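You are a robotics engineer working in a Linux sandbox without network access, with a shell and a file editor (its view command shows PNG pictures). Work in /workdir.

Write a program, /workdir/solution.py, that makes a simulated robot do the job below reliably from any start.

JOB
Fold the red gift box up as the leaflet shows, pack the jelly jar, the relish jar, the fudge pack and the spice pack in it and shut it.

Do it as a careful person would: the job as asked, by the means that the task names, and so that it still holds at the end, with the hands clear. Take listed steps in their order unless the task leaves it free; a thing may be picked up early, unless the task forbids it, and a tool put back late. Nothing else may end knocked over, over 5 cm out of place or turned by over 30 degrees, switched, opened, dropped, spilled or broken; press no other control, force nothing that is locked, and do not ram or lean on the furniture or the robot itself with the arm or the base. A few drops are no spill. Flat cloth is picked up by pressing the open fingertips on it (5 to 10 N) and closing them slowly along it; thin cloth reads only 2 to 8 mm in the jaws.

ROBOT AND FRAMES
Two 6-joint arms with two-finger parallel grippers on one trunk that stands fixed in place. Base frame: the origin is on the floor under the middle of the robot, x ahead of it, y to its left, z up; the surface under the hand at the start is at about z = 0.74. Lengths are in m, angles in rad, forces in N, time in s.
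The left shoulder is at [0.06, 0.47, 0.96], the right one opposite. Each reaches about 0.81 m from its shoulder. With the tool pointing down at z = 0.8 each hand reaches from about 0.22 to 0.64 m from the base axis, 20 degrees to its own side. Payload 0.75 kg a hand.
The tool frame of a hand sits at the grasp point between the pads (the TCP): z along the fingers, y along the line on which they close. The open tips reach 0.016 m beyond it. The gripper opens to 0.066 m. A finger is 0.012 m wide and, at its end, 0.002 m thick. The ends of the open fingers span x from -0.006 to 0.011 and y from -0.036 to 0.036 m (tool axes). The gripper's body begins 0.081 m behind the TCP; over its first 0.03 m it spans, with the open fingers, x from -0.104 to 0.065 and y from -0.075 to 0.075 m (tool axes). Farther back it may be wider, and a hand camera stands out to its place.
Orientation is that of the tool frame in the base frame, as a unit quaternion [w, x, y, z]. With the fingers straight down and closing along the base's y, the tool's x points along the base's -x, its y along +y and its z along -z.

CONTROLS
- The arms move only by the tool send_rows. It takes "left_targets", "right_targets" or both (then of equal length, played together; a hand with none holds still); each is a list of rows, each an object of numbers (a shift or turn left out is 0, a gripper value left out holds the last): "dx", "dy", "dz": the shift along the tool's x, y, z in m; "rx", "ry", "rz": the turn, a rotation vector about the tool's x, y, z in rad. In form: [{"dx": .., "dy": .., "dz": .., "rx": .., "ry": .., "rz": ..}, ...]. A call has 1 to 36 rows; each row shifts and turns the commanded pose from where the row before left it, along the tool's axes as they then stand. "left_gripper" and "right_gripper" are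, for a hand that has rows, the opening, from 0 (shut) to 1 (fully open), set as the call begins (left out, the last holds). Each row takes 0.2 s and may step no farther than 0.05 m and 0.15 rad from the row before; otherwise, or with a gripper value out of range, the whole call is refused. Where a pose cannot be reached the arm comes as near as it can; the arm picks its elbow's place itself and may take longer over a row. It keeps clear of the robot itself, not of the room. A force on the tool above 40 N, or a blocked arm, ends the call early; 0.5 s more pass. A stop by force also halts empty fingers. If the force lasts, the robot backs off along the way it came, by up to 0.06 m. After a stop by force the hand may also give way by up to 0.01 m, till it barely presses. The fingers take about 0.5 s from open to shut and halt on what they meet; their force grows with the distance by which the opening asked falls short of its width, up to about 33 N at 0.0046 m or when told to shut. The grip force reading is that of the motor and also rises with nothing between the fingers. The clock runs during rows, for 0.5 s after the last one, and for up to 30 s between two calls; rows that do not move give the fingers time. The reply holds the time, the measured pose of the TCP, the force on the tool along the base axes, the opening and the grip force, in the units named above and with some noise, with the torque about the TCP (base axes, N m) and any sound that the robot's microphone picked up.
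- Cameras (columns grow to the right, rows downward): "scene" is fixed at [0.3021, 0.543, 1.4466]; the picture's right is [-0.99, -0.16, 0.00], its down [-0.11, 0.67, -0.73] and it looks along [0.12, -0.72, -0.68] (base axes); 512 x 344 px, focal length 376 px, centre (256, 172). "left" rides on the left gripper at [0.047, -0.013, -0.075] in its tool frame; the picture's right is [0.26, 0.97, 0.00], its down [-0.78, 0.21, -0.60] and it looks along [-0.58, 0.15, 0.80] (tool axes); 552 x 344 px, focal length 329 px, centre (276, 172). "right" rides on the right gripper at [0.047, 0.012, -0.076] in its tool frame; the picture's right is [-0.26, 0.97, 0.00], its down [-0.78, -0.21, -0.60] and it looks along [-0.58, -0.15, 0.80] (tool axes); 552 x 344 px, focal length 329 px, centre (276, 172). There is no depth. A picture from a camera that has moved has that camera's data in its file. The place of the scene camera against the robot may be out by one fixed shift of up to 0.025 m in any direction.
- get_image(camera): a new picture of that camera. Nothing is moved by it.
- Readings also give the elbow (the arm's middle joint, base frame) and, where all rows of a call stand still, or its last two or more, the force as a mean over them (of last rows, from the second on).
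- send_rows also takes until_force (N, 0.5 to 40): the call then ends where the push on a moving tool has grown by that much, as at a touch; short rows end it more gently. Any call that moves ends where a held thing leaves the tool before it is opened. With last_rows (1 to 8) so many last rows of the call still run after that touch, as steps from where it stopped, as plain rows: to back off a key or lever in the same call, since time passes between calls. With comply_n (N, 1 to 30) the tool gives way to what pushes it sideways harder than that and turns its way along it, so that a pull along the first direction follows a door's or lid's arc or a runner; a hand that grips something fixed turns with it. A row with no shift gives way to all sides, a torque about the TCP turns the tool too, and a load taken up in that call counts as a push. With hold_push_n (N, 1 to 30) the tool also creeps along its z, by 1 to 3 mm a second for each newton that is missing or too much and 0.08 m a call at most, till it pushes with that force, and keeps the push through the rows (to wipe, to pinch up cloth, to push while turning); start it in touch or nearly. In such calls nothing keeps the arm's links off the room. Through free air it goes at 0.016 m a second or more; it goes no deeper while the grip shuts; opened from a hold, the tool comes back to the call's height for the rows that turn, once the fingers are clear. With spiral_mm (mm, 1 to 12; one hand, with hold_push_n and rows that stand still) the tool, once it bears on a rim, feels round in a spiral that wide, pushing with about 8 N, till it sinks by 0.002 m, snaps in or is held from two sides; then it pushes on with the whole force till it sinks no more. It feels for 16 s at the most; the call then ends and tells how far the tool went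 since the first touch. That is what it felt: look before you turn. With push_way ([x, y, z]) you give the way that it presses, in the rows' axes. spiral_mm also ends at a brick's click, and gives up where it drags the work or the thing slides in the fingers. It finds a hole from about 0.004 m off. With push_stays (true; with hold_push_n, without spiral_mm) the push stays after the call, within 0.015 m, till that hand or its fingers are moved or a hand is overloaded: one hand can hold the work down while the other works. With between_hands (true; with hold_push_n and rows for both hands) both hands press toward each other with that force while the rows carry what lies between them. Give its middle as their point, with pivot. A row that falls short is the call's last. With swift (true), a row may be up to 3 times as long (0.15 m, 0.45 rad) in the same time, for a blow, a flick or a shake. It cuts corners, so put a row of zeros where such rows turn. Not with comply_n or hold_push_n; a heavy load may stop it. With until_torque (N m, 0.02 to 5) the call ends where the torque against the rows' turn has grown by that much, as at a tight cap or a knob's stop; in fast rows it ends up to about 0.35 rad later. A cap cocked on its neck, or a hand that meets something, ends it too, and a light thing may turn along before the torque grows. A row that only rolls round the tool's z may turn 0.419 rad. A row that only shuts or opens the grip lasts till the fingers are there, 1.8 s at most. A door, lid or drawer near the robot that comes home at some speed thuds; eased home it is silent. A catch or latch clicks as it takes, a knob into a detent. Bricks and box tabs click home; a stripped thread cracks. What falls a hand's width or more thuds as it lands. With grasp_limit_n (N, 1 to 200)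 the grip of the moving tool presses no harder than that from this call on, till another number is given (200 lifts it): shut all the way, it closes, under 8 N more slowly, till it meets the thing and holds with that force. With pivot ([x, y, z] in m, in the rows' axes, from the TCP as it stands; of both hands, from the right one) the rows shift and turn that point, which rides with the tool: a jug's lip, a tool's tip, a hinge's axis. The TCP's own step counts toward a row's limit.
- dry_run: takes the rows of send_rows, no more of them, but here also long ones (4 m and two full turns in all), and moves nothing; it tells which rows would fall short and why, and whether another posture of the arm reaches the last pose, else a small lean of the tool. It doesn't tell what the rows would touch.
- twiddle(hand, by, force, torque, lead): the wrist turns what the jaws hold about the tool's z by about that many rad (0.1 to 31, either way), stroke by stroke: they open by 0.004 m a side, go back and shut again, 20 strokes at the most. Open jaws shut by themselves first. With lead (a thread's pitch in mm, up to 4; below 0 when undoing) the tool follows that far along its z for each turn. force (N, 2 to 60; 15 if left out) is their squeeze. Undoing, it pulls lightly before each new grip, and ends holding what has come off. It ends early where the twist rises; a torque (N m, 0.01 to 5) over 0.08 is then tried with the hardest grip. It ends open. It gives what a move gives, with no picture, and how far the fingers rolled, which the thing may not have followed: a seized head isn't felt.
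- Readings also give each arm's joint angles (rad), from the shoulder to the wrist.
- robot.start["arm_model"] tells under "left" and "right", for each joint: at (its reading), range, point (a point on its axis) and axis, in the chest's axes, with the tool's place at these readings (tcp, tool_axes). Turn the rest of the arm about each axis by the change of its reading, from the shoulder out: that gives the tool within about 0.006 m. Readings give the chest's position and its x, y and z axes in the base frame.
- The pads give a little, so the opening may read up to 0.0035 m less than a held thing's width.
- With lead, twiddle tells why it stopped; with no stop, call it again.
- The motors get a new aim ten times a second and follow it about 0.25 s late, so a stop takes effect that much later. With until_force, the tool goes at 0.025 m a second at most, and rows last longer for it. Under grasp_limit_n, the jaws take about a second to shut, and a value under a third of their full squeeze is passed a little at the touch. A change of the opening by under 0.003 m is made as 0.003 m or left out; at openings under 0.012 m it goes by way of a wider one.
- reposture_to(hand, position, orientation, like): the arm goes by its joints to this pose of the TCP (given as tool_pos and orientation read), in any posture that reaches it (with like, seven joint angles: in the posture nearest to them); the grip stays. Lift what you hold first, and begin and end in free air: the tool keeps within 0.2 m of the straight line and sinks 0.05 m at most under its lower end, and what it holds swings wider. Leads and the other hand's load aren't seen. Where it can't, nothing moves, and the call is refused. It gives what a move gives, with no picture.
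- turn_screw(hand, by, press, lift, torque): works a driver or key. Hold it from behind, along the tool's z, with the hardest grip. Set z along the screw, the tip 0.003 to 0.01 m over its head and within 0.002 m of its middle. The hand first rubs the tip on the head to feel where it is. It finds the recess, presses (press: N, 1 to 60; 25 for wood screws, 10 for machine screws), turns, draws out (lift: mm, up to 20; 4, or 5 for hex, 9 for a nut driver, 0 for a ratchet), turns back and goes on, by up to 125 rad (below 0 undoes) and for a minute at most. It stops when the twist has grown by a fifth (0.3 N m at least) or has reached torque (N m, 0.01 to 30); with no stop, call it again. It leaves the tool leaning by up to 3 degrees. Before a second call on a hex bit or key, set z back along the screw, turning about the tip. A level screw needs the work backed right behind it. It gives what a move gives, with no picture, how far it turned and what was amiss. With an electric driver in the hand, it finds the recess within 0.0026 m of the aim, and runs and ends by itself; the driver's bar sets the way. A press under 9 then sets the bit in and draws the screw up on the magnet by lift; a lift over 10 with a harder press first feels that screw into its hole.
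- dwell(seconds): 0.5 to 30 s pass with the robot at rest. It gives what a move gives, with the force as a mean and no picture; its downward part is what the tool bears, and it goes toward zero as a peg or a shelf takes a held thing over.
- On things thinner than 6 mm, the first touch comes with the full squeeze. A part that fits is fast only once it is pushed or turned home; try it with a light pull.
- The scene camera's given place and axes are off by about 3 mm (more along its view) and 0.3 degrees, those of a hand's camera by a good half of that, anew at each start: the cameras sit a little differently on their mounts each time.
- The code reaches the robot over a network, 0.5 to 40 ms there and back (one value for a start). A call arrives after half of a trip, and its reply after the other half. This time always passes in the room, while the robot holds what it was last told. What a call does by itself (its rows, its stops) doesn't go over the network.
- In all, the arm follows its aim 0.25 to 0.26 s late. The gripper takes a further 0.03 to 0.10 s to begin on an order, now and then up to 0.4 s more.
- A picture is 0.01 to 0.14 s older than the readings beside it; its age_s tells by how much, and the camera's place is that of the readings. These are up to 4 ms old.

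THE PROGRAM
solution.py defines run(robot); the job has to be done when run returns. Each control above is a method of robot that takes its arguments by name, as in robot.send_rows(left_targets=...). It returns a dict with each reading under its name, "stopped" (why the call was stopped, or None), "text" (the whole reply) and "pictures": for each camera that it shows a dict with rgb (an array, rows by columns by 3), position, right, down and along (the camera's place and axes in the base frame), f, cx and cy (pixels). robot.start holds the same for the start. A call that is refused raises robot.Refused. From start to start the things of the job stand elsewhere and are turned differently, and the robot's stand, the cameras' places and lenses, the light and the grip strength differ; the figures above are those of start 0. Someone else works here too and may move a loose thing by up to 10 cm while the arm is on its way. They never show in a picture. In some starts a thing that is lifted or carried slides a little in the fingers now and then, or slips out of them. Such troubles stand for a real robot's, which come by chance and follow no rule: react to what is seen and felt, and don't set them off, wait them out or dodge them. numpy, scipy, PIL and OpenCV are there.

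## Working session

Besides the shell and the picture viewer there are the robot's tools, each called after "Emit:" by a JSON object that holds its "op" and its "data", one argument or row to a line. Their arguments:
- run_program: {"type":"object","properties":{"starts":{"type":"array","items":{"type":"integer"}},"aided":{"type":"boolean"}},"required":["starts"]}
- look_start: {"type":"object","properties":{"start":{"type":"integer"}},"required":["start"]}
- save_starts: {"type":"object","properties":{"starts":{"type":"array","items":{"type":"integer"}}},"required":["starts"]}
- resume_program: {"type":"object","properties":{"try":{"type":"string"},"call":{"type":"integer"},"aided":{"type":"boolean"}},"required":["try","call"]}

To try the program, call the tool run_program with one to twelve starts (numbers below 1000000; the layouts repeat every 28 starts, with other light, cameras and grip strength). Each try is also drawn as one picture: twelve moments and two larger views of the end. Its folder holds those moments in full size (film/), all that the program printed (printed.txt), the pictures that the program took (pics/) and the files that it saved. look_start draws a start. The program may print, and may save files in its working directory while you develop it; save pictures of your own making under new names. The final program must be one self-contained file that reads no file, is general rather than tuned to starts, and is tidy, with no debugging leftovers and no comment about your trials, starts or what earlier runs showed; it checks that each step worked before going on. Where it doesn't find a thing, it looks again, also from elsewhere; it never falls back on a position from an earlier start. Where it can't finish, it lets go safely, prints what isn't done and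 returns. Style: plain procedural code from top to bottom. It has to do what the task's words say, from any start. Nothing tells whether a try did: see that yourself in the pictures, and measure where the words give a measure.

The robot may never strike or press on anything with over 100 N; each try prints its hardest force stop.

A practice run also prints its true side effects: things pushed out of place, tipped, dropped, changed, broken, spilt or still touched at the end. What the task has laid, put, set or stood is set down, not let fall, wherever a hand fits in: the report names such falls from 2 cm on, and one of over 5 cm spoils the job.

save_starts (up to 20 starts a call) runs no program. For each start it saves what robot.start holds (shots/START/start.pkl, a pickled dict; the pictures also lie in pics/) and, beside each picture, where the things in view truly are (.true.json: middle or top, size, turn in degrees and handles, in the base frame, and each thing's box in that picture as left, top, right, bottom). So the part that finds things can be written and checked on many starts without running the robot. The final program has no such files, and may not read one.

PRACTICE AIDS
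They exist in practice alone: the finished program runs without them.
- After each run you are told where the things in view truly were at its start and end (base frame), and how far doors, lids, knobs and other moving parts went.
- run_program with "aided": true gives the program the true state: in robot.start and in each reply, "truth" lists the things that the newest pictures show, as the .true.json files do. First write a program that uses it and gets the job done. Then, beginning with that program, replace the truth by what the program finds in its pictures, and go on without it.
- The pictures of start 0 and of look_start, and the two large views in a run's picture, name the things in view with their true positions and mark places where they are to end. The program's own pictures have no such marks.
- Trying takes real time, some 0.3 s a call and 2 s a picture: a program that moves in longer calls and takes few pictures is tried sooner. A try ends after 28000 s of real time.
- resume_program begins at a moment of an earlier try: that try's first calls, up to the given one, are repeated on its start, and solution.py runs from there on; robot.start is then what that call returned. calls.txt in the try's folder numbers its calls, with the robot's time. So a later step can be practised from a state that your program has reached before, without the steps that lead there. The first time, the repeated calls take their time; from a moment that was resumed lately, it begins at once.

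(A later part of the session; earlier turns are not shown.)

```bash
cd /workdir; cat src/d_fold.py src/z_dev.py dev/e12.py dev/e10.py dev/mk.py
```

```text
# ---------------------------------------------------------------- basic moves

FLAT_PLACE, WORK_PLACE = np.array([0.28, 0.0, TABLE]), np.array([0.42, 0.0, TABLE])
DOWN = np.array([0, 0, -1.0])


def travel(robot, poses, gaps=None, height=0.10):
    """Takes one hand or both up, across and down to their poses, touching nothing."""
    def clear(pose):
        return raised(pose, max(0, TABLE + height - pose[0][2]))
    low = {hand: through(hand, [clear(arm[hand]['goal'])], 0.025) for hand in poses if arm[hand]['goal'][0][2] < TABLE + height - 0.005}
    if low:
        drive(robot, low)
    done = drive(robot, {hand: swing(hand, clear(pose)) + line(clear(pose), pose, 0.025) + [pose] for hand, pose in poses.items()}, gaps)
    for hand in poses:
        anchor(hand)
    return done


def press(robot, poses, gaps=None, height=0.10, force=16):
    """Sets the fingertips of one hand or both on the card and presses down."""
    travel(robot, {hand: raised(pose, 0.01) for hand, pose in poses.items()}, gaps, height)
    paths = {hand: line(raised(pose, 0.01), pose, 0.005) + [pose] * 3 for hand, pose in poses.items()}
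    drive(robot, paths, None, {hand: [DOWN * force * share for share in (0, 0, 0.4, 0.8, 1)] for hand in poses})
    for _ in range(3):
        lacks = {hand: force + 5 - arm[hand]['reading']['wrist_force'][2] for hand in poses}
        paths = {hand: [arm[hand]['goal']] * 3 for hand in poses if abs(lacks[hand]) > 6}
        if not paths:
            break
        drive(robot, paths, None, {hand: arm[hand]['push'] + DOWN * 0.7 * lacks[hand] for hand in paths})


def from_shoulder(hand, point):
    """Tool axes that lean away from the hand's shoulder, the more the farther off the point is."""
    away = (point - forward(hand, arm[hand]['q'])[2][1]) * [1, 1, 0]
    tilt = np.interp(np.linalg.norm(away), [0.42, 0.7], [5, 33])
    return turn(np.cross(unit(away), [0, 0, np.radians(tilt)])) @ axes_from(DOWN, np.cross([0, 0, 1], away))


def rest_pose(hand):
    return np.array([0.30, SIDE[hand] * 0.27, 0.92]), lean(hand, 5, 5, 45)


def on_card(hand, u, w):
    """The pose with the shut fingertips on the card at a point of the box frame."""
    point = box['origin'] + box['axes'] @ [u, SIDE[hand] * w, CARD]
    return at_tip(point, from_shoulder(hand, point))


def on_side_flap(hand, w=0.185):
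    """The pose with both open fingertips on the hand's flat side flap."""
    return in_box(hand, (0.0, w, CARD), lean(hand, 0, 22, 90))


def drag(robot, place, rigid):
    """Slides the box square to a place under the pressed fingertips of both hands."""
    start = box['origin'], box['axes']
    count = int(np.ceil(max(np.linalg.norm(place - start[0]) / 0.012, np.linalg.norm(turn_between(start[1], np.eye(3))) / 0.05, 3)))
    paths, pushes = {}, {}
    for hand in HANDS:
        p, R = arm[hand]['goal']
        tip, paths[hand] = p + R @ TIP, []
        for share in np.arange(1, count + 1) / count:
            spin = turn(share * turn_between(start[1], np.eye(3)))
            point = start[0] + (place - start[0]) * share + spin @ (tip - start[0])
            paths[hand].append(at_tip(point, spin @ R if rigid else from_shoulder(hand, point)))
        pushes[hand] = arm[hand]['push'] + 5 * (point - tip) / max(np.linalg.norm(point - tip), 0.02)
    drive(robot, paths, None, pushes)
    for hand in HANDS: say('    dragged', hand)
    drive(robot, {hand: rows[-1:] * 2 + line(rows[-1], raised(rows[-1], 0.02), 0.01) for hand, rows in paths.items()})
    box.update(origin=place, axes=np.eye(3))


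def arc(hinge, way, radius, angle):
    """A point of a flap that lay flat from its hinge in a direction (u, w), now folded up by an angle."""
    return np.array([*(np.array(hinge) + np.array(way) * radius * cos(angle)), CARD / 2 + radius * sin(angle)])


def box_way(hand, vector):
    return box['axes'] @ (np.array(vector) * [1, SIDE[hand], 1])


def prise(robot, hand, hinge, way, length, R, finger, angle, force):
    """Lifts a flat flap by pressing a fingertip against its edge, while the other hand holds the box."""
    def tip(radius, a):
        return in_box(hand, arc(hinge, way, radius, a) - [0, 0, CARD / 2], R, finger)

    def inward(a):
        return box_way(hand, arc(hinge, way, 0, a) - arc(hinge, way, 1, a))
    travel(robot, {hand: raised(tip(length + 0.007, 0), 0.012)}, {hand: FULL_GAP}, 0.07 if np.linalg.norm(arm[hand]['goal'][0] - tip(length, 0)[0]) > 0.07 else 0)
    move(robot, hand, [tip(length + 0.007, 0)] * 2, step=0.006, push=DOWN * 4)
    holder, weight = OTHER[hand], arm[OTHER[hand]]['push']
    drive(robot, {hand: through(hand, [tip(length, 0)] * 3, 0.003), holder: [arm[holder]['goal']]}, None,
          {hand: DOWN * 7 + (force + 2) * inward(0), holder: weight - 0.7 * force * inward(0)})
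    say('  butt', hand, finger)
    angles = np.linspace(4, angle, int(angle / 6) + 1)
    pushes = [force * np.interp(a, [30, 70], [1, 0]) * inward(a) for a in angles]
    drive(robot, {hand: [tip(length - np.interp(a, [50, 85], [0, 0.008]), a) for a in angles], holder: [arm[holder]['goal']]}, None,
          {hand: pushes, holder: [weight - 0.7 * push * [1, 1, 0] for push in pushes]})
    snap(robot, hand)
    say('  up', hand, finger)
    drive(robot, {hand: through(hand, [tip(length + 0.004, angle * 0.65), tip(length + 0.022, angle * 0.45)], 0.012), holder: [arm[holder]['goal']]}, None, {holder: weight})
    anchor(hand)


# ---------------------------------------------------------------- folding

def ear_grip(hand, wall, ear, inset=0.022, ahead=0.0):
    """The pose that holds the hand's back ear with the creases at these angles and the box so far ahead."""
    side, name = SIDE[hand], hand + ' back ear'
    R, shift = placements(box['origin'] + [ahead, 0, 0], box['axes'], {'back': wall, name: ear})[name][:2]
    return at_tip(R @ [0.105, side * (0.095 + inset), CARD / 2] + shift, R @ axes_from([-sin(33), -side * cos(33), 0], [0, 0, side]))


def raise_back(robot, hand, over, seconds):
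    """Folds the back wall up, using its ear as a handle."""
    other = OTHER[hand]
    press(robot, {other: in_box(other, (0.085, 0.085, CARD), lean(other, 10, 20))}, {other: 0}, force=20)
    cheat()
    prise(robot, hand, (0.09, 0.095), (0, 1), 0.0595, lean(hand, 0, 14), 0.033, 100, 10)
    before = ear_grip(hand, 0, 48, 0.075)
    drive(robot, {hand: swing(hand, raised(before, 0.03)) + line(raised(before, 0.03), before, 0.015)}, {hand: 0.034})
    anchor(hand)
    snap(robot, hand)
    cheat()
    say('  before', hand)
    move(robot, hand, [ear_grip(hand, 0, 48, 0.035)], step=0.012)
    move(robot, hand, [ear_grip(hand, 0, 48, 0.03), ear_grip(hand, 0, 48)], 0.016, step=0.005)
    say('  at ear', hand)
    move(robot, hand, [arm[hand]['goal']] * 3, 0)
    say('  pinched', hand)
    travel(robot, {other: rest_pose(other)})
    walls, ears, aheads = [0, 30, 60, 90, 120, 150], [48, 43, 28, 6, -16, -33], [0, 0, 0.01, 0.04, 0.08, 0.08]
    for a, b in ((0, 30), (30, 60), (60, 90), (90, 120), (120, over)):
        moving(lambda s: {'back': a + (b - a) * s})
        move(robot, hand, [raised(ear_grip(hand, t, np.interp(t, walls, ears), ahead=np.interp(t, walls, aheads)), 0.002) for t in np.linspace(a, b, 6)[1:]])
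        say('  fold %s' % b, hand)
    snap(robot, 'scene')
    box['origin'] = box['origin'] + [0.08, 0, 0]
    wait(robot, seconds)
    say('  held', hand)
    moving(lambda s: {'back': over + (88 - over) * s})
    move(robot, hand, [raised(ear_grip(hand, t, np.interp(t, walls, ears)), 0.002) for t in np.linspace(over, 88, 10)[1:]])
    box['angles'] = {'back': 88}
    say('  return', hand)
    mark('upright')
    grip = arm[hand]['goal']
    move(robot, hand, [grip, grip, shifted(grip, -0.06 * grip[1][:, 2])], 0.04)
    say('  let go', hand)


def raise_front(robot, hand, over):
    """Lifts the front wall and bends it past upright, so that it springs back to upright."""
    other = OTHER[hand]
    press(robot, {other: in_box(other, (-0.005, 0.025, CARD), lean(other, 5, 40, 200))}, {other: 0}, height=0.13, force=20)
    snap(robot, other); cheat()
    R = yawed(-5 * SIDE[hand]) @ lean(hand, 14, 0, -90)
    for _ in range(3):
        prise(robot, hand, (-0.064, 0.02), (-1, 0), 0.065, R, 0.033, 32, 11)
        snap(robot, hand); cheat(); say('  lifted')
        prise(robot, hand, (-0.064, 0.03), (-1, 0), 0.065, R, 0.033, 55, 9)
        box['angles']['front'] = 26
        snap(robot, hand); cheat(); say('  lifted')
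        if box['angles']['front'] > 15:
            break
    need('front', 15); mark('front lifted')
    bend_front(robot, hand, over)


def bend_front(robot, hand, over):
    other = OTHER[hand]
    press(robot, {other: on_side_flap(other)}, {other: FULL_GAP}, height=0.12, force=19)
    poses, angles = [], np.r_[4, 4, np.linspace(10, over, 20)]
    for a, radius in zip(angles, np.r_[0.074, 0.064, np.interp(angles[2:], [10, 90], [0.058, 0.053])]):
        s = np.clip((a - 40) / 100, 0, 1)
        point = arc((-0.064, 0.03 - 0.035 * s), (-1, 0), radius, a)
        poses.append(in_box(hand, point, lean(hand, 14 + 10 * s, 0, -83 + 12 * s), 0.022))
    move(robot, hand, poses[:1], 0.044, step=0.012)
    moving(lambda s: dict(box['angles'], front=max(26, 15 + (over - 15) * s)))
    drive(robot, {hand: poses}, None, {hand: [np.interp(a, [30, over], [0, 5]) * box_way(hand, [sin(a), 0, cos(a)]) for a in angles]})
    snap(robot, 'scene', hand)
    say('  over', hand, 0.022)
    box['angles']['front'] = 84
    move(robot, hand, poses[:10:-2] + [raised(poses[10], 0.04)])
    anchor(hand)
    snap(robot, hand)
    say('  let go', hand); need('front', 65)


def hold_front(robot, hand):
    """Pinches the front wall from above and presses it down, which holds the box for the other hand."""
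    R, shift = placements(box['origin'], box['axes'], {'front': 84})['front'][:2]
    grip = at_tip(R @ [-0.102, SIDE[hand] * 0.047, CARD / 2] + shift, R @ axes_from([cos(30), -SIDE[hand] * sin(30), 0], [0, 0, -SIDE[hand]]))
    travel(robot, {hand: shifted(grip, -0.05 * grip[1][:, 2])}, {hand: 0.04}, 0.13)
    move(robot, hand, [grip], step=0.015)
    move(robot, hand, [grip] * 3, 0)
    move(robot, hand, [grip] * 3, push=DOWN * 10)
    say('  holds', hand)


def let_go(robot, hand):
    pose = arm[hand]['goal']
    move(robot, hand, [pose] * 2)
    move(robot, hand, [pose, pose, shifted(pose, -0.06 * pose[1][:, 2])], 0.04)
    anchor(hand)


def fold_ear(robot, hand, end, over):
    """Sweeps an ear into the box with the shut fingers."""
    way, poses = 1 if end == 'back' else -1, []
    R, shift = placements(box['origin'], box['axes'], box['angles'])[end][:2]
    hinge = box['axes'].T @ (R @ [way * 0.094, 0, CARD / 2] + shift - box['origin'])
    for a in np.linspace(-25, over, 15):
        point = (hinge[0] - way * 0.045 * sin(a), 0.095 + 0.045 * cos(a), 0.03)
        if end == 'back':
            tilt = lean(hand, np.interp(a, [40, 110], [5, 17]), 52, 190)
        else:
            tilt = lean(hand, 0, 22, -80)
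        poses.append(in_box(hand, point, tilt))
    travel(robot, {hand: shifted(poses[0], -0.05 * poses[0][1][:, 2])}, {hand: 0}, 0.13)
    move(robot, hand, poses[:1], step=0.02)
    moving(lambda s: dict(box['angles'], **{f'{hand} {end} ear': max(0, -25 + (over + 25) * s + 10)}))
    move(robot, hand, poses)
    snap(robot, 'scene', OTHER[hand])
    say('  over', hand)
    box['angles'][f'{hand} {end} ear'] = 65
    back = poses[::-2][:4]
    move(robot, hand, back + [shifted(back[-1], -0.06 * back[-1][1][:, 2])])
    snap(robot, hand, 'scene')
    say('  let go', hand); need(f'{hand} {end} ear', 45)


def roll_side(robot, hand):
    """Rolls a side wall up, over the ears and down inside till its tabs click."""
    prise(robot, hand, (-0.04, 0.1667), (0, 1), 0.0668, lean(hand, 0, 14), 0.033, 60, 9)
    snap(robot, hand, 'scene')
    say('  lifted', hand); need(hand + ' inner', 4)
    mark(hand + ' lifted')
    curl(robot, hand)


def curl(robot, hand):
    def straddle(w, z, tilt, opening):
        return in_box(hand, (-0.022, w, z), turn([0, np.radians(-12), 0]) @ lean(hand, 0, tilt), -opening / 2)
    drive(robot, {hand: through(hand, [straddle(0.27, 0.06, 20, FULL_GAP)], 0.02)})
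    move(robot, hand, [straddle(0.26, 0.03, 25, 0), straddle(0.245, 0.008, 25, 0)], 0, 0.015)
    for points in ([(0.215, 0.012), (0.185, 0.028)], [(0.15, 0.045), (0.12, 0.058)], [(0.103, 0.066)]):
        move(robot, hand, [straddle(w, z, 25, 0) for w, z in points], step=0.012)
        snap(robot, 'scene')
        say('  up', hand)
    move(robot, hand, [straddle(0.103, 0.066, 25, FULL_GAP)] * 2, FULL_GAP)
    for w, z in ((0.085, 0.085), (0.062, 0.085)):
        move(robot, hand, [straddle(w, z, 25, FULL_GAP)], step=0.008)
        snap(robot, 'scene')
        say('  over', hand, -0.033)
    for down, tilt in ((0, 25), (20, 16), (40, 8), (60, 3), (75, 0)):
        w, z = 0.0915 - 0.047 * cos(down) - 0.0015 * sin(down), 0.0665 - 0.047 * sin(down) + 0.0015 * cos(down)
        opening = min(FULL_GAP, (0.1 - w) / cos(tilt))
        move(robot, hand, [straddle(w, z, tilt, opening)], opening, step=0.008)
        snap(robot, 'scene')
        say('  down %d' % down, hand, -opening / 2)
    move(robot, hand, [straddle(0.09, 0.021, 0, 0.01)] * 3, 0)
    snap(robot, 'scene', hand)
    say('  pinched', hand)
    box['angles'].update({hand + name: 90 for name in (' outer', ' top', ' inner', ' front ear', ' back ear')})
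    let_go(robot, hand)
    snap(robot, 'scene', hand)
    say('  let go', hand)

# ================= development wrapper
import pickle, base64, time, copy
np.set_printoptions(precision=4, suppress=True, linewidth=200)
TRUTH, DEV = {}, dict(calls=0, clock=0, seen=[], log=[], moves=[], verbose=False, marks={})
SHORT = {'red gift box': 'floor', 'front wall': 'front', 'back wall': 'back', 'tuck flap': 'tuck'}
def short(n):
    n = n.replace('red gift box ', ''); n = SHORT.get(n, n)
    return n.replace('outer wall', 'outer').replace('inner wall', 'inner').replace('wall top', 'top').replace('lid wing', 'wing')
def note(r):
    t = r.get('truth') or []
    if isinstance(t, dict): t = t['things']
    for x in t: TRUTH[short(x['name'])] = x
    DEV['seen'] = [short(x['name']) for x in t]
    DEV['clock'] = r.get('clock', DEV['clock'])
class Spy:
    def __init__(self, robot):
        self.robot = robot; self.start = robot.start; self.Refused = robot.Refused; note(robot.start)
    def __getattr__(self, name):
        def call(**k):
            r = getattr(self.robot, name)(**k); DEV['calls'] += 1; note(r)
            if name == 'get_image':
                DEV['log'].append(dict(n=DEV['calls'], cam=k['camera'], pic=r['pictures'][k['camera']], arm=copy.deepcopy(arm), box=copy.deepcopy(box), truth=copy.deepcopy(TRUTH), seen=list(DEV['seen'])))
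            else:
                DEV['moves'].append(dict(n=DEV['calls'], r={a: b for a, b in r.items() if a not in ('pictures', 'truth', 'text')}, cmd={h: copy.deepcopy(arm[h]['command']) for h in HANDS}, goal={h: copy.deepcopy(arm[h]['goal']) for h in HANDS}, way={h: arm[h]['way'].copy() for h in HANDS}, off={h: arm[h]['offsets'].copy() for h in HANDS}))
                extra = [l for l in r['text'].split('\n') if not l.startswith(('left_', 'right_', 'chest', 'clock', 'left joints', 'right joints', 'stops so far'))]
                if extra and name != 'dwell': print('   ! call', DEV['calls'], str(extra)[:170])
            return r
        return call
def state():
    b = TRUTH.get('floor')
    s = ' '.join('%s=%.0f%s' % (''.join(w[0] for w in n.split()) if ' ' in n else n, TRUTH[n]['now'], '' if n in DEV['seen'] else '?') for n in PANELS if n in TRUTH and abs(TRUTH[n].get('now', 0)) > 1.5)
    return s + (' | %.0f %.0f %.0f y%.0f t%s%s' % (*np.array(b['centre']) * 1000, b['yaw'] + 90, b['tilt'], '' if 'floor' in DEV['seen'] else '?') if b else '')
def say(label, hand=None, finger=0.0):
    print('%d %.0fs' % (DEV['calls'], DEV['clock']), label, *([np.round(tip_in_box(hand, finger) * 1000, 1), 'g%.1f' % (gap(hand) * 1000), np.round(arm[hand]['reading']['wrist_force'])] if hand else []), state())
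def truth_box():
    b = TRUTH['floor']; yaw = (b['yaw'] + 180) % 180 - 90
    return np.array([*b['centre'][:2], TABLE]), yawed(yaw)
def cheat():
    o, B = truth_box(); d, turned = DEV['bias']
    box.update(origin=o + d, axes=turned @ B, angles={n: TRUTH[n].get('now', 0) for n in PANELS if n in TRUTH})
def mark(name):
    DEV['marks'][name] = dict(calls=DEV['calls'], arm=copy.deepcopy(arm), box=copy.deepcopy(box), truth=copy.deepcopy(TRUTH), bias=DEV.get('bias'), more=copy.deepcopy(globals().get('items')))
    say('== ' + name)
def restore(blob, start):
    m = min(pickle.loads(base64.b64decode(blob)), key=lambda m: sum(np.abs(np.array(m['arm'][h]['reading']['joint angles']) - start[h + '_joint angles']).sum() for h in HANDS if h + '_joint angles' in start)); arm.update(m['arm']); box.update(m['box']); DEV.update(calls=m['calls'], bias=m['bias'])
    for k, v in m['truth'].items(): TRUTH.setdefault(k, v)
    if m['more']: items.update(m['more'])
def need(name, least):
    if name in DEV['seen'] and TRUTH[name]['now'] < least: raise Stuck('%s at %.0f' % (name, TRUTH[name]['now']))
def moving(f): pass
def snap(robot, *cams):
    for c in cams: robot.get_image(camera=c)
def dev_survey(robot):
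    set_up(robot); t = time.process_time()
    views, shares = survey(robot); o, B = truth_box()
    DEV['bias'] = box['origin'] - o, box['axes'] @ B.T
    print('cal', np.round(shares, 2), 'bias', np.round(DEV['bias'][0] * 1000, 1), np.degrees(turn_between(B, box['axes'])[2]).round(2), 'cpu %.1f' % (time.process_time() - t))
    for h in HANDS: print('   ', np.round(arm[h]['offsets'][JOINTS] * 1000), np.round(arm[h]['mount'] * 1000, 1))
    return views
def run(robot):
    robot = Spy(robot)
    try:
        if RESUME: restore(RESUME, robot.start)
        experiment(robot)
    except Stuck as e:
        print('STUCK', e)
    finally:
        pickle.dump(DEV['marks'], open('marks.pkl', 'wb')); pickle.dump(DEV['moves'], open('moves.pkl', 'wb'))
        for l in DEV['log']: l['pic'] = dict(l['pic'], rgb=cv2.imencode('.png', l['pic']['rgb'])[1])
        pickle.dump(DEV['log'], open('log.pkl', 'wb'))
def experiment(robot):
    snap(robot, 'scene'); cheat()
    fold(robot)
def fold(robot):
    stages = ['work', 'front lifted', 'front', 'left ears', 'right ears', 'right lifted', 'right', 'left lifted', 'left']
    at = stages.index(FROM or 'work')
    if at < 1:
        press(robot, {h: on_side_flap(h) for h in HANDS}, dict.fromkeys(HANDS, FULL_GAP), force=14); cheat(); drag(robot, WORK_PLACE, True); snap(robot, 'scene'); cheat()
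        raise_front(robot, 'right', 158)
    if at == 1: bend_front(robot, 'right', 158)
    if at < 2: cheat(); mark('front')
    if at < 3:
        hold_front(robot, 'right'); travel(robot, {'left': rest_pose('left')}); snap(robot, 'scene'); cheat()
        for end in ('back', 'front'): fold_ear(robot, 'left', end, 125); cheat()
        mark('left ears')
    if at < 4:
        let_go(robot, 'right'); travel(robot, {'right': rest_pose('right')}, height=0.14); snap(robot, 'scene'); cheat()
        hold_front(robot, 'left'); snap(robot, 'scene'); cheat()
        for end in ('back', 'front'): fold_ear(robot, 'right', end, 125); cheat()
        mark('right ears')
    if at < 5: roll_side(robot, 'right')
    if at == 5: curl(robot, 'right')
    if at < 6: mark('right')
def experiment(robot):
    dev_survey(robot); snap(robot, 'scene'); mark('survey')
    fold(robot)
def fold(robot):
    over, secs = {0: (140, 30), 1: (150, 15)}[int(box['origin'][0] < 0.298)]
    press(robot, {h: on_card(h, 0.11, 0.095) for h in HANDS}, dict.fromkeys(HANDS, 0), force=14); cheat(); drag(robot, FLAT_PLACE, False); cheat(); mark('dragged')
    raise_back(robot, 'left', over, secs); snap(robot, 'scene'); mark('back')
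    cheat(); press(robot, {h: on_side_flap(h) for h in HANDS}, dict.fromkeys(HANDS, FULL_GAP), force=14); cheat(); drag(robot, WORK_PLACE, True); cheat(); mark('work')
    raise_front(robot, 'right', over, secs); snap(robot, 'scene'); mark('front')
import sys, glob, pickle, base64
# mk.py experiment.py [mark run ...]
src=''.join(open(f).read() for f in sorted(glob.glob('/workdir/src/*.py')))+'\n'+open('/workdir/dev/'+sys.argv[1]).read()
blob=None
if len(sys.argv)>2:
    ms=[]
    for pre in sys.argv[3:]:
        for d in sorted(glob.glob(f'/workdir/runs/{pre}*')):
            m=pickle.load(open(d+'/marks.pkl','rb')).get(sys.argv[2])
            if m: ms.append(m); print('resume',d.split('/')[-1],m['calls'])
    blob=base64.b64encode(pickle.dumps(ms)).decode()
open('/workdir/solution.py','w').write(src+'\nRESUME = %r\nFROM = %r\n'%(blob,sys.argv[2] if blob else None))
```

```bash
cd /workdir; cat src/b_see.py; cat /tmp/t.py; cat dev/mock.py; cat /tmp/m2.py; cat dev/mont.py
```

```text
# ---------------------------------------------------------------- the box's shape

CARD = 0.003


def mirrored(points, along, across):
    return [(along * u, across * v) for u, v in points]


def both_sides(half):
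    return half + mirrored(half, 1, -1)[::-1]


def blank_panels():
    """name: (parent, a point of the hinge, the way the flat panel runs from it, outline), in mm on the flat blank."""
    panels = {
        'floor': (None, (0, 0), (1, 0), both_sides([(-64, 98.3), (64, 98.3)])),
        'front': ('floor', (-64, 0), (-1, 0), both_sides([(-120, 3), (-123, 8), (-129, 10), (-129, 95), (-64, 95)])),
        'back': ('floor', (64, 0), (1, 0), both_sides([(64, 95), (129, 95)])),
        'lid': ('back', (129, 0), (1, 0), both_sides([(129, 87), (253.6, 87)])),
        'tuck': ('lid', (253.6, 0), (1, 0), both_sides([(253.6, 82.5), (298, 82.5), (306, 80), (312, 74), (314.5, 65)])),
    }
    ear = [(67, 95), (67, 151), (71, 154.5), (110, 154.5), (125, 129), (127.5, 95)]
    wing = [(132, 87), (135, 100), (143, 113), (155, 125), (185, 142), (227.5, 142), (246.5, 87)]
    for hand, side in SIDE.items():
        for name, parent, hinge, along, points in (
                (' front ear', 'front', 95, -1, ear),
                (' back ear', 'back', 95, 1, ear),
                (' outer', 'floor', 98.3, 1, [(-65, 98.3), (-65, 163.2), (65, 163.2), (65, 98.3)]),
                (' top', hand + ' outer', 163.2, 1, [(-61, 163.2), (-61, 170), (61, 170), (61, 163.2)]),
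                (' inner', hand + ' top', 170, 1, [(-61, 170), (-58.5, 233.5), (58.5, 233.5), (61, 170)]),
                (' wing', 'lid', 87, 1, wing)):
            panels[hand + name] = (parent, (0, side * hinge), (0, side), mirrored(points, along, side))
    return panels


def edge_samples(outline):
    """Points every 4 mm round both faces of a panel, each followed by the edge's direction."""
    samples = []
    for a, b in zip(outline, np.roll(outline, -1, 0)):
        count = max(1, int(np.linalg.norm(b - a) / 0.004))
        samples += [[*(a + (b - a) * (k + 0.5) / count), z, *unit(b - a), 0] for k in range(count) for z in (0, CARD)]
    return np.array(samples)


PANELS = blank_panels()
OUTLINES = {name: np.array(panel[3]) / 1000 for name, panel in PANELS.items()}
EDGES = {name: edge_samples(outline) for name, outline in OUTLINES.items()}


def placements(origin, axes, angles):
    """For each panel: the turn and shift that take it from the flat blank to its place, and its hinge's point and axis."""
    placed = {'floor': (axes, origin, None, None)}
    for name, (parent, hinge, way, _) in PANELS.items():
        if parent:
            R, shift = placed[parent][:2]
            point, axis = np.array([hinge[0] / 1000, hinge[1] / 1000, CARD / 2]), np.array([way[1], -way[0], 0.0])
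            fold = turn(axis * np.radians(angles.get(name, 0.0)))
            placed[name] = (R @ fold, shift + R @ (point - fold @ point), R @ point + shift, R @ axis)
    return placed


def face(name, placed, z=CARD / 2):
    return np.c_[OUTLINES[name], np.full(len(OUTLINES[name]), z)] @ placed[name][0].T + placed[name][1]


# ---------------------------------------------------------------- pictures

FINGER = np.array([[-1, 0, 16], [8.6, 0, 16], [-1, 1, 16], [8.6, 1, 16], [-17, 18, -24], [18, 18, -24], [-27, 6, -50], [23, 6, -44],
                   [-27, 26, -50], [23, 25, -44], [-30, 7, -60], [28, 7, -56], [-30, 27, -60], [28, 27, -56]]) / 1000


def project(view, points):
    local = (points - view['place']) @ view['axes']
    return local[..., :2] / np.maximum(local[..., 2:], 1e-3) * view['f'] + view['centre']


def sample(image, pixels):
    flat = pixels.astype(np.float32).reshape(len(pixels), -1, 2)
    return cv2.remap(image, flat[..., 0], flat[..., 1], cv2.INTER_LINEAR).reshape(pixels.shape[:-1] + image.shape[2:])


def disc(size):
    return cv2.getStructuringElement(cv2.MORPH_ELLIPSE, (size, size))


def take_view(robot, camera):
    """A picture with its camera's place, how red each pixel is, and where the robot hides the view."""
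    picture = robot.get_image(camera=camera)['pictures'][camera]
    rgb = cv2.GaussianBlur(picture['rgb'].astype(np.float32), (0, 0), 0.8)
    axes = Rotation.from_matrix(np.column_stack([picture['right'], picture['down'], picture['along']])).as_matrix()
    view = dict(camera=camera, rgb=rgb, place=np.array(picture['position']), axes=axes, f=picture['f'],
                centre=np.array([picture['cx'], picture['cy']]) - 0.5,
                red=(rgb[..., 0] - 2 * rgb[..., 1] + rgb[..., 2]) / (rgb.sum(2) + 30))
    hidden = cv2.dilate(cv2.morphologyEx(np.uint8(rgb[..., 0] < 45), cv2.MORPH_OPEN, disc(7)), disc(7))
    if camera in HANDS:
        p, R = read_pose(camera)
        fingers = np.zeros_like(hidden)
        for side in (1, -1):
            pixels = project(view, ((FINGER + [0, gap(camera) / 2, 0]) * [1, side, 1]) @ R.T + p)
            cv2.fillConvexPoly(fingers, cv2.convexHull(np.int32(pixels)), 1)
        hidden |= cv2.dilate(fingers, disc(25))
        q = np.array(arm[camera]['reading']['joint angles'])
        p, R = forward(camera, q)[:2]
        view.update(q=q, on_tool=(R.T @ (view['place'] - p), R.T @ axes))
        place_camera(view)
    view['hidden'] = hidden.astype(np.float32)
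    return view


def place_camera(view):
    """Sets a hand camera's true place; gives how it shifts and turns with the joint offsets and the mount."""
    state = arm[view['camera']]
    p, R, points, axes = forward(view['camera'], view['q'] + state['offsets'])
    view['place'] = p + R @ (view['on_tool'][0] + state['mount'][:3])
    view['axes'] = R @ turn(state['mount'][3:]) @ view['on_tool'][1]
    return np.hstack([np.hstack([np.cross(axes, view['place'] - points), axes]).T, np.kron(np.eye(2), R)])


def paint(mask, view, polygon, value=1):
    local, kept = (polygon - view['place']) @ view['axes'], []
    for a, b in zip(local, np.roll(local, -1, 0)):
        if a[2] > 0.01:
            kept.append(a)
        if (a[2] > 0.01) != (b[2] > 0.01):
            kept.append(a + (b - a) * (0.01 - a[2]) / (b[2] - a[2]))
    if len(kept) > 2:
        kept = np.array(kept)
        cv2.fillPoly(mask, [np.int32(np.round(8 * (kept[:, :2] / kept[:, 2:] * view['f'] + view['centre'])))], value, shift=3)


def rim(view, placed):
    """The points of the box's edges that bound it in a view: place, pixel, outward normal and panel."""
    mask = np.zeros(view['red'].shape, np.uint8)
    for name in PANELS:
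        for z in (0, CARD):
            paint(mask, view, face(name, placed, z))
    mask = cv2.morphologyEx(mask, cv2.MORPH_CLOSE, np.ones((3, 3))).astype(np.float32)
    points = np.vstack([EDGES[name][:, :3] @ placed[name][0].T + placed[name][1] for name in PANELS])
    ways = np.vstack([EDGES[name][:, 3:] @ placed[name][0].T for name in PANELS])
    panels = np.repeat(list(PANELS), [len(EDGES[name]) for name in PANELS])
    pixels = project(view, points)
    along = project(view, points + 1e-3 * ways) - pixels
    normals = along[:, ::-1] * [1, -1] / (np.linalg.norm(along, axis=1, keepdims=True) + 1e-9)
    step = sample(mask, pixels + 1.5 * normals) - sample(mask, pixels - 1.5 * normals)
    normals[step > 0] *= -1
    keep = (np.abs(step) > 0.6) & (sample(mask, pixels + 4 * normals) < 0.3) & ((points - view['place']) @ view['axes'][:, 2] > 0.03)
    keep &= ((pixels > 3) & (pixels < np.array(mask.shape[::-1]) - 4)).all(1) & (sample(view['hidden'], pixels) < 0.1)
    return points[keep], pixels[keep], normals[keep], panels[keep]


def seek_edges(view, pixels, normals, reach):
    """How far along each normal the red ends, and whether it does within reach."""
    steps = np.arange(-reach - 3, reach + 3.1)
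    probes = pixels[:, None] + steps[None, :, None] * normals[:, None]
    red, unseen = sample(view['red'], probes), sample(1 - view['hidden'], probes) < 0.9
    fall = (red[:, :-4] + red[:, 1:-3] - red[:, 3:-1] - red[:, 4:]) / 2
    fall[unseen[:, :-4] | unseen[:, 4:]] = 0
    steps = steps[2:-2]
    best = np.argmax((fall * (1 - 0.5 * (steps / reach) ** 2))[:, 1:-1], 1) + 1
    before, peak, after = (fall[np.arange(len(pixels)), best + k] for k in (-1, 0, 1))
    fraction = np.clip(0.5 * (before - after) / np.minimum(before - 2 * peak + after, -1e-6), -1, 1)
    return steps[best] + fraction, (peak > 0.08) & (before > 0) & (after > 0)


def pixel_gradient(view, points, normals):
    """How each pixel moves along its normal as its point moves."""
    local = (points - view['place']) @ view['axes']
    gradient = np.c_[normals, -(normals * local[:, :2]).sum(1) / local[:, 2]] * view['f'] / local[:, 2:]
    return gradient @ view['axes'].T


def robust_step(J, errors, reach, state, spread):
    """Gauss-Newton step with outliers weighted down; the state is held to zero with the given spread."""
    prior, step = np.diag(1 / np.square(spread)), np.zeros(len(state))
    for round_ in range(6):
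        scale = max(reach / 6, 1) * (2 if round_ < 2 else 1)
        weights = 1 / (1 + ((errors - J @ step) / scale) ** 2) ** 2 / max(reach / 5, 1) ** 2 / 16
        step = np.linalg.solve(J.T @ (weights[:, None] * J) + prior, J.T @ (weights * errors) - prior @ state)
    return step


def rough_blank(views):
    """Place and yaw of the flat blank, from the red that the views show on the table."""
    cell = 0.005
    x, y = np.meshgrid(np.arange(-0.25, 0.85, cell), np.arange(-0.7, 0.7, cell), indexing='ij')
    table, votes = np.stack([x, y, np.full_like(x, TABLE)], -1), np.zeros(x.shape, np.float32)
    for view in views:
        red = view['red'] > 0.22
        wood = ~red & (view['rgb'][..., 0] > 1.3 * view['rgb'][..., 2])
        vote = (np.float32(red) - wood) * (1 - view['hidden'])
        votes += sample(vote, project(view, table)) * ((table - view['place']) @ view['axes'][:, 2] > 0.02)
    best = (-np.inf,)
    for yaw in range(-48, 49, 2):
        pattern = np.zeros((141, 141), np.float32)
        for outline in OUTLINES.values():
            cv2.fillPoly(pattern, [np.int32(np.round((outline @ yawed(yaw)[:2, :2].T / cell + 70)[:, ::-1]))], 1)
        scores = cv2.matchTemplate(votes, pattern, cv2.TM_CCORR)
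        i, j = np.unravel_index(scores.argmax(), scores.shape)
        if scores[i, j] > best[0]:
            best = (scores[i, j], table[i + 70, j + 70], yawed(yaw))
    return best[1:]


def fit_arms(views, reaches):
    """Fits the flat blank's place, both arms' joint offsets and the cameras' mounts to the views.
    Gives, for each view, the share of the blank's rim that lies where it should."""
    spread = np.array([0.05, 0.05, 0.2] + 2 * ([0.012, 0.008, 0.012, 0.04, 0.04, 0.04] + [0.0012] * 3 + [0.003] * 3))
    columns = {'left': slice(3, 15), 'right': slice(15, 27)}
    for reach in reaches:
        placed, rows, errors, shares = placements(box['origin'], box['axes'], {}), [], [], []
        for view in views:
            motion = place_camera(view)
            points, pixels, normals, _ = rim(view, placed)
            if len(points) < 10:
                continue
            error, found = seek_edges(view, pixels, normals, reach)
            gradient, J = pixel_gradient(view, points, normals), np.zeros((len(points), 27))
            J[:, :3] = np.c_[gradient[:, :2], np.cross(points - box['origin'], gradient)[:, 2]]
            J[:, columns[view['camera']]] = -np.c_[gradient, np.cross(points - view['place'], gradient)] @ motion
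            rows.append(J[found])
            errors.append(error[found])
            shares.append(np.mean(found & (np.abs(error) < 2)))
        if not rows:
            return [0]
        state = np.concatenate([np.zeros(3)] + [np.r_[arm[hand]['offsets'][JOINTS], arm[hand]['mount']] for hand in HANDS])
        step = robust_step(np.vstack(rows), np.concatenate(errors), reach, state, spread)
        box.update(origin=box['origin'] + [*step[:2], 0], axes=turn([0, 0, step[2]]) @ box['axes'])
        for hand in HANDS:
            arm[hand]['offsets'][JOINTS] += step[columns[hand]][:6]
            arm[hand]['mount'] += step[columns[hand]][6:]
    return shares


SURVEY = [(0.33, 0.19, 1.00, -20, 0, 10), (0.27, 0.26, 0.96, -25, 30, 10), (0.41, 0.20, 0.91, 10, 35, -10),
          (0.36, 0.12, 0.88, 30, 15, 10), (0.47, 0.13, 0.90, 15, 0, 135), (0.29, 0.22, 0.94, 25, -10, 130)]


def survey(robot):
    """Finds the blank and, with it as a target, where the hands truly are. Gives the views."""
    views = []
    for x, w, z, *angles in SURVEY:
        poses = {hand: (np.array([x, SIDE[hand] * w, z]), lean(hand, *angles)) for hand in HANDS}
        drive(robot, {hand: swing(hand, poses[hand]) + [poses[hand]] for hand in HANDS}, dict.fromkeys(HANDS, FULL_GAP))
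        views += [take_view(robot, hand) for hand in HANDS]
    box['origin'], box['axes'] = rough_blank(views[:4])
    fit_arms(views[:4], (40, 40, 25, 12))
    shares = fit_arms(views, (40, 25, 12, 8, 5, 4, 3))
    for hand in HANDS:
        anchor(hand)
        arm[hand]['goal'] = true_pose(hand)
    return views, shares

exec(open('/workdir/dev/mock.py').read())
box.update(origin=np.array([0.42,0,TABLE]),angles={'back':82})
for h in HANDS: arm[h]['goal']=rest_pose(h); arm[h]['q']=posture(h,arm[h]['goal'])
G['fold'](robot)
"""Offline dry run of solution.py: checks reach, joint steps and clearances (hands, table, platform, box at box['angles'])."""
import sys, json, pickle, numpy as np
G={}; exec(open('/workdir/solution.py').read(),G); globals().update({k:v for k,v in G.items() if not k.startswith('__')})
frame=axes_from
exec(open('/workdir/dev/geo.py').read())
def parts(h,pose=None,g=None,q=None):
    out=hand_parts(h,*(pose or arm[h]['goal']),gap(h) if g is None else g)
    pts=forward(h,arm[h]['q'] if q is None else q)[2]; out['fore']=cyl(pts[2],pts[4],0.035); out['upper']=cyl(pts[1],pts[2],0.045); return out
def panels(angles=None):
    pl=placements(box['origin'],box['axes'],box['angles'] if angles is None else angles)
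    return {n:np.vstack([face(n,pl,0),face(n,pl,CARD)]) for n in PANELS}
def show(scenes,eyes=((-.25,-.45,.45),(0.0,0,.75),(.05,.6,.25))):
    rows=[np.hstack([draw(s,box['origin']+e,box['origin']+[0.03,0,.06],size=(480,340),f=620) for e in eyes]) for s in scenes]
    Image.fromarray(np.vstack(rows)).save('/workdir/v/a.png')
def scene(angles=None): return [(panels(angles),(220,60,50)),(parts('left'),(90,130,200)),(parts('right'),(90,180,110)),({'p':PLAT},(150,150,150))]
M=dict(time=0,last=None,scenes=[])
def warn(*a):
    key=str([x for x in a if isinstance(x,str)])
    if key!=M['last']: print('   ?',*a)
    M['last']=key; M['n']=M.get('n',0)+1
    if M['n']>60: sys.exit()
def fake_drive(robot,paths,gaps=None,pushes=None,**o):
    n=max(len(p) for p in paths.values()); M['time']+=0.2*n+0.5
    for h in gaps or {}: arm[h]['reading']['finger_gap']=gaps[h]
    worst={}
    for i in range(n):
        for h,ps in paths.items():
            pose=ps[min(i,len(ps)-1)]; q,miss=inverse(h,pose,arm[h]['q'])
            if miss>0.001: warn('unreachable',h,pose[0],round(miss,4),q)
            if np.abs(q-arm[h]['q']).max()>0.4: warn('jump',h,q,arm[h]['q'])
            if abs(q[5])<0.25: worst[(h,'q5','')]=min(worst.get((h,'q5',''),(99,)),(round(abs(q[5])*100),i))
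            low,high=np.array(arm[h]['model']['range']).T; mg=np.minimum(q-low,high-q); mg[2]=9
            if mg.min()<0.15: worst[(h,'lim%d'%mg.argmin(),'')]=min(worst.get((h,'lim%d'%mg.argmin(),''),(99,)),(round(mg.min()*100),i))
            arm[h].update(q=q,goal=pose); arm[h]['reading'].update({'joint angles':q,'tool_pos':forward(h,q)[0],'wrist_force':[0,0,20]})
        P={h:parts(h) for h in HANDS}; found=[('hands',)+c for c in clear(P['left'],P['right'],0.015)]
        for h in paths:
            found+=[(h,)+c for c in clear(P[h],{'plat':PLAT},0.012)]
            found+=[(h,k,'table',round((v[:,2].min()-TABLE)*1000)) for k,v in P[h].items() if k[:2] not in('f+','f-') and v[:,2].min()<TABLE+0.008]
            found+=[(h,)+c for c in clear({k:v for k,v in P[h].items() if k[:2] not in('f+','f-')},panels(M['angles'](i/max(n-1,1)) if M.get('angles') else None),0.008)]
        for f in found: worst[f[:3]]=min(worst.get(f[:3],(99,)),(f[3],i))
    M['angles']=None
    if worst: print('   ? %d rows'%n,'; '.join('%s %s/%s %d@%d'%(*k,*v) for k,v in worst.items()))
    return True
class Fake:
    def __init__(s): s.start=pickle.load(open('/workdir/shots/0/start.pkl','rb'))
    def dwell(s,seconds): M['time']+=seconds; return {}
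    def get_image(s,camera): return {}
robot=Fake(); set_up(robot); G['drive']=drive=fake_drive; G['cheat']=lambda:None; G['anchor']=lambda h:None; G['moving']=lambda f:M.update(angles=f); G['say']=lambda l,*a:print('%.0fs'%M['time'],l); G['mark']=G['say']
box.update(origin=np.array([0.28,0,TABLE]),axes=np.eye(3))
def near(P,Q,below=0.03):
    c=clear(P,Q,below); return min([(x[2],x[0],x[1]) for x in c]+[(round(below*1000),'','')])
def judge(h,pose,g,angles,skip=(),more=(),q=None):
    """(clearance mm, what, q5, joint margin, q) of a static pose; fingers may touch the panels in skip"""
    q=posture(h,pose) if q is None else inverse(h,pose,q)[0]
    if q is None or inverse(h,pose,q)[1]>0.001: return None
    P=parts(h,pose,g,q); B=panels(angles); body={k:v for k,v in P.items() if k[:2] not in('f+','f-')}; F={k:v for k,v in P.items() if k not in body}
    c=[near(body,B),near(F,{k:v for k,v in B.items() if k not in skip}),near(P,{'plat':PLAT}),min((round((v[:,2].min()-TABLE)*1000),k,'table') for k,v in body.items())]+[near(P,m) for m in more]
    low,high=np.array(arm[h]['model']['range']).T
    return min(c),round(q[5],2),round(np.minimum(q-low,high-q)[JOINTS].min(),2),q
import sys,pickle,glob,numpy as np
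np.set_printoptions(precision=1,suppress=True,linewidth=220)
G={}; exec(''.join(open(f).read() for f in sorted(glob.glob('/workdir/src/[ab]*.py'))),G); globals().update({k:v for k,v in G.items() if not k.startswith('__')})
class Fake:
    def __init__(s): s.start=pickle.load(open('/workdir/shots/%d/start.pkl'%(int(sys.argv[1].split('start')[1])%28),'rb'))
set_up(Fake())
d=glob.glob('/workdir/runs/'+sys.argv[1])[0]; h=sys.argv[2]
for m in pickle.load(open(d+'/moves.pkl','rb')):
    if not int(sys.argv[3])<=m['n']<=int(sys.argv[4]): continue
    r=m['r']; take_readings(r); arm[h]['offsets']=m['off'][h]; p,R=true_pose(h); g=m['goal'][h]
    q=np.array(r[h+'_joint angles']); qc=inverse(h,m['cmd'][h],q)[0]
    print(m['n'],'tip',(p+R@TIP)*1000,'err',(p+R@TIP-g[0]-g[1]@TIP)*1000,'qc-q',((qc-q)*1000)[JOINTS].round(),'F',np.array(r[h+'_wrist_force']).round())
import sys, glob, pickle, numpy as np
from PIL import Image, ImageDraw
# usage: mont.py run [cols] [scale] [from] [to]
d=sorted(glob.glob(f'/workdir/runs/{sys.argv[1]}*'))[-1]
cols=int(sys.argv[2]) if len(sys.argv)>2 else 3
sc=float(sys.argv[3]) if len(sys.argv)>3 else 1
fs=[f for f in sorted(glob.glob(d+'/pics/*.png')) if not f.split('/')[-1].startswith('000')]
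if len(sys.argv)>4: fs=eval('fs['+sys.argv[4]+']') if ':' in sys.argv[4] else [fs[int(i)] for i in sys.argv[4].split(',')]
W,H=int(552*sc),int(344*sc)
out=Image.new('RGB',(W*cols,H*((len(fs)+cols-1)//cols)))
for i,f in enumerate(fs):
    im=Image.open(f).convert('RGB')
    if 'scene' not in f: im=im.rotate(180)
    im=Image.fromarray((255*(np.array(im)/255.)**0.7).astype(np.uint8))
    im=im.resize((int(im.width*sc),H),Image.LANCZOS); ImageDraw.Draw(im).text((3,3),f.split('/')[-1],fill=(255,255,0))
    out.paste(im,(W*(i%cols),H*(i//cols)))
out.save('/workdir/v/a.png'); print(d,len(fs))
```

```bash
cd /workdir; ls runs | tail -20; tail -60 runs/024_start3/printed.txt; ls runs/024_start3/pics | head -80; nproc; python3 -c "import mujoco; print(mujoco.__version__)"
```

```text
010_start0
011_start0
012_start0
012_start26
012_start8
013_start0
014_start0
015_start26
015_start3
016_start26
017_start26
017_start3
018_start26
018_start3
019_start3
020_start3
021_start3
022_start3
023_start3
024_start3
56 115s     dragged [ 20.8 187.2   3.4] g65.5 [-17.   7.  23.] back=77? lbe=6 | 420 1 742 y0 t0
56 115s     dragged [ 17.5 183.9   4. ] g65.7 [-16.  -8.  21.] back=77? lbe=6 | 420 1 742 y0 t0
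67 139s   butt [-127.7   23.4   -1.2] g66.1 [-18. -10.  13.] back=74 lbe=6 | 422 1 741 y0 t0
69 141s   up [-123.6   24.6   20.5] g66.1 [ -8.   4. -11.] front=20 back=74 lbe=6 | 423 1 741 y1 t0
71 143s   lifted front=4 back=74 lbe=6 | 423 0 741 y1 t0
74 147s   butt [-126.3   35.7   -1. ] g66.1 [-17. -15.   8.] front=4 back=74 lbe=6 | 424 1 741 y1 t0
76 149s   up [-108.7   35.1   42.3] g66.1 [-6. -7. -5.] front=45 back=74 lbe=6 | 424 0 741 y1 t0
78 150s   lifted front=18 back=74 lbe=6 | 424 0 741 y1 t0
78 150s == front lifted front=18 back=74 lbe=6 | 424 0 741 y1 t0
86 169s   over [-10.2  -2.4  33.9] g44.8 [-15. -20.  22.] front=142 back=73 lfe=-8? lbe=6 rfe=-8 | 434 6 741 y4 t0
88 171s   let go [-59.2  12.   97.5] g43.9 [ 2.  5. -6.] front=74 back=73 lfe=-8? lbe=6 | 434 6 742 y4 t0
88 171s == front front=74 back=73 lfe=-8? lbe=6 | 434 6 742 y4 t0
93 178s   holds [-67.8  45.9  38.9] g2.0 [ 4.  3. 13.] front=84 back=73 lfe=-8? lbe=6 | 434 6 741 y4 t0
101 194s   over [36.4 70.4 29.2] g0.0 [-8.  7.  6.] front=83 back=69 lbe=132 | 434 5 741 y4 t0
104 196s   let go [ 27.7 163.9  66.2] g0.0 [ 9. -4. -9.] front=83 back=69 lbe=66 | 434 5 742 y4 t0
110 206s   over [-29.1  72.1  28.5] g0.0 [-9.  9.  4.] front=83 back=69 lfe=129 lbe=66 | 434 5 742 y4 t0
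113 208s   let go [-27.4 139.6  84.4] g0.0 [ 9. -8. -5.] front=83 back=69 lfe=65 lbe=66 | 434 5 742 y4 t0
113 208s == left ears front=83 back=69 lfe=65 lbe=66 | 434 5 742 y4 t0
123 222s   holds [-69.   46.3  37.1] g2.0 [ 6. -5.  9.] front=83 back=68 lfe=65 lbe=66 | 434 4 742 y3 t0
129 235s   over [38.4 70.1 28.6] g0.0 [-9. -6.  4.] front=83 back=68 lfe=65 lbe=66 rbe=129 | 433 4 741 y3 t0
132 237s   let go [ 31.3 165.4  66.6] g0.0 [10.  4. -8.] front=83 back=68? lfe=65 lbe=66 rbe=66 | 433 5 742 y3 t0
138 246s   over [-26.7  72.4  27.5] g0.0 [-7. -7.  4.] front=83 back=68 lfe=65 lbe=66 rfe=128 rbe=66 | 433 5 742 y3 t0
141 248s   let go [-28.4 141.3  82.4] g0.0 [10.  8. -6.] front=83 back=68 lfe=65 lbe=66 rfe=64 rbe=66 | 433 5 742 y3 t0
141 248s == right ears front=83 back=68 lfe=65 lbe=66 rfe=64 rbe=66 | 433 5 742 y3 t0
144 255s   butt [-41.1 238.4   0.5] g66.1 [-11. -21.  19.] front=83 back=68 lfe=65 lbe=66 rfe=64 rbe=66 | 428 1 742 y3 t0
146 257s   up [-34.9 208.6  54.9] g66.1 [ -9. -12.   6.] front=84 back=68 lfe=65 lbe=66 rfe=64 rbe=66 rt=16 ri=37 | 430 5 741 y4 t0
149 259s   lifted [-41.  212.6  46.5] g65.9 [11.  6. -5.] front=84 back=68 lfe=65 lbe=66 rfe=64 rbe=66 ri=14 | 430 5 742 y4 t0
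149 259s == right lifted front=84 back=68 lfe=65 lbe=66 rfe=64 rbe=66 ri=14 | 430 5 742 y4 t0
153 264s   up [  0.1 217.   34.2] g0.0 [ -2. -16.   1.] front=85 back=68 lfe=65 lbe=66 rfe=64 rbe=66 rt=5 ri=30 | 437 13 742 y7 t0
155 266s   up [-18.6 124.9  59. ] g0.0 [-8. -8.  3.] front=85 back=68 lfe=65 lbe=66 rfe=64 rbe=66 ro=12 rt=13 ri=107 | 438 15 742 y8 t0
157 267s   up [-19.2 107.3  65.9] g0.0 [-8. -7.  1.] front=85 back=68 lfe=65 lbe=66 rfe=64 rbe=67 rt=2 ri=78 | 438 15 742 y8 t0
160 269s   over [-22.4  85.6  82.5] g65.5 [ 1.  2. -8.] front=85 back=68 lfe=65 lbe=66 rfe=64 rbe=66 rt=2 ri=54 | 438 15 742 y8 t0
162 270s   over [-22.3  62.2  85.3] g65.5 [-8. -8.  3.] front=85 back=68 lfe=65 lbe=66 rfe=64 rbe=66 rt=2 ri=54 | 438 15 742 y8 t0
164 272s   down 0 [-21.6  46.6  67.3] g61.6 [-7. -7.  4.] front=85 back=68 lfe=65 lbe=66 rfe=71 rbe=66 rt=2 ri=54 | 438 15 742 y8 t0
166 273s   down 20 [-22.7  47.1  51.6] g55.6 [ -8. -10.   2.] front=85 back=68 lfe=65 lbe=66 rfe=72 rbe=66 rt=2 ri=54 | 438 15 742 y8 t0
168 274s   down 40 [-22.1  55.3  37.8] g45.5 [-9. -9.  2.] front=85 back=68 lfe=65 lbe=66 rfe=71 rbe=66 rt=2 ri=54 | 438 15 742 y8 t0
170 275s   down 60 [-21.   68.6  27.1] g33.7 [ -8. -10.   3.] front=85 back=68 lfe=65 lbe=66 rfe=69 rbe=66 rt=2 ri=54 | 438 15 742 y8 t0
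172 276s   down 75 [-21.5  79.4  21.9] g21.8 [ -8. -11.   3.] front=85 back=68 lfe=65 lbe=66 rfe=69 rbe=66 rt=2 ri=54 | 438 15 742 y8 t0
175 277s   pinched [-23.7  90.4  22.2] g2.0 [10. 15.  0.] front=85 back=68 lfe=65 lbe=66 rfe=85 rbe=66 rt=2 ri=54 | 438 13 742 y7 t0
179 280s   let go [-35.8  94.6  76.5] g40.0 [ 7.  8. -6.] front=85 back=68 lfe=65 lbe=66 rfe=64 rbe=66 rt=2 ri=54 | 437 13 742 y7 t0
179 280s == right front=85 back=68 lfe=65 lbe=66 rfe=64 rbe=66 rt=2 ri=54 | 437 13 742 y7 t0
066_scene.json
066_scene.png
073_scene.json
073_scene.png
079_left.json
079_left.png
086_right.json
086_right.png
088_right.json
088_right.png
094_right.json
094_right.png
096_right.json
096_right.png
105_scene.json
105_scene.png
106_right.json
106_right.png
108_right.json
108_right.png
117_scene.json
117_scene.png
122_scene.json
122_scene.png
123_right.json
123_right.png
125_left.json
125_left.png
126_scene.json
126_scene.png
131_scene.json
131_scene.png
132_right.json
132_right.png
134_left.json
134_left.png
135_scene.json
135_scene.png
140_scene.json
140_scene.png
146_scene.json
146_scene.png
151_scene.json
151_scene.png
152_left.json
152_left.png
154_right.json
154_right.png
155_scene.json
155_scene.png
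160_scene.json
160_scene.png
161_left.json
161_left.png
163_right.json
163_right.png
164_scene.json
164_scene.png
169_right.json
169_right.png
171_right.json
171_right.png
172_scene.json
172_scene.png
176_scene.json
176_scene.png
178_scene.json
178_scene.png
180_scene.json
180_scene.png
183_scene.json
183_scene.png
185_scene.json
185_scene.png
187_scene.json
187_scene.png
189_scene.json
189_scene.png
191_scene.json
191_scene.png
2
3.10.0
```

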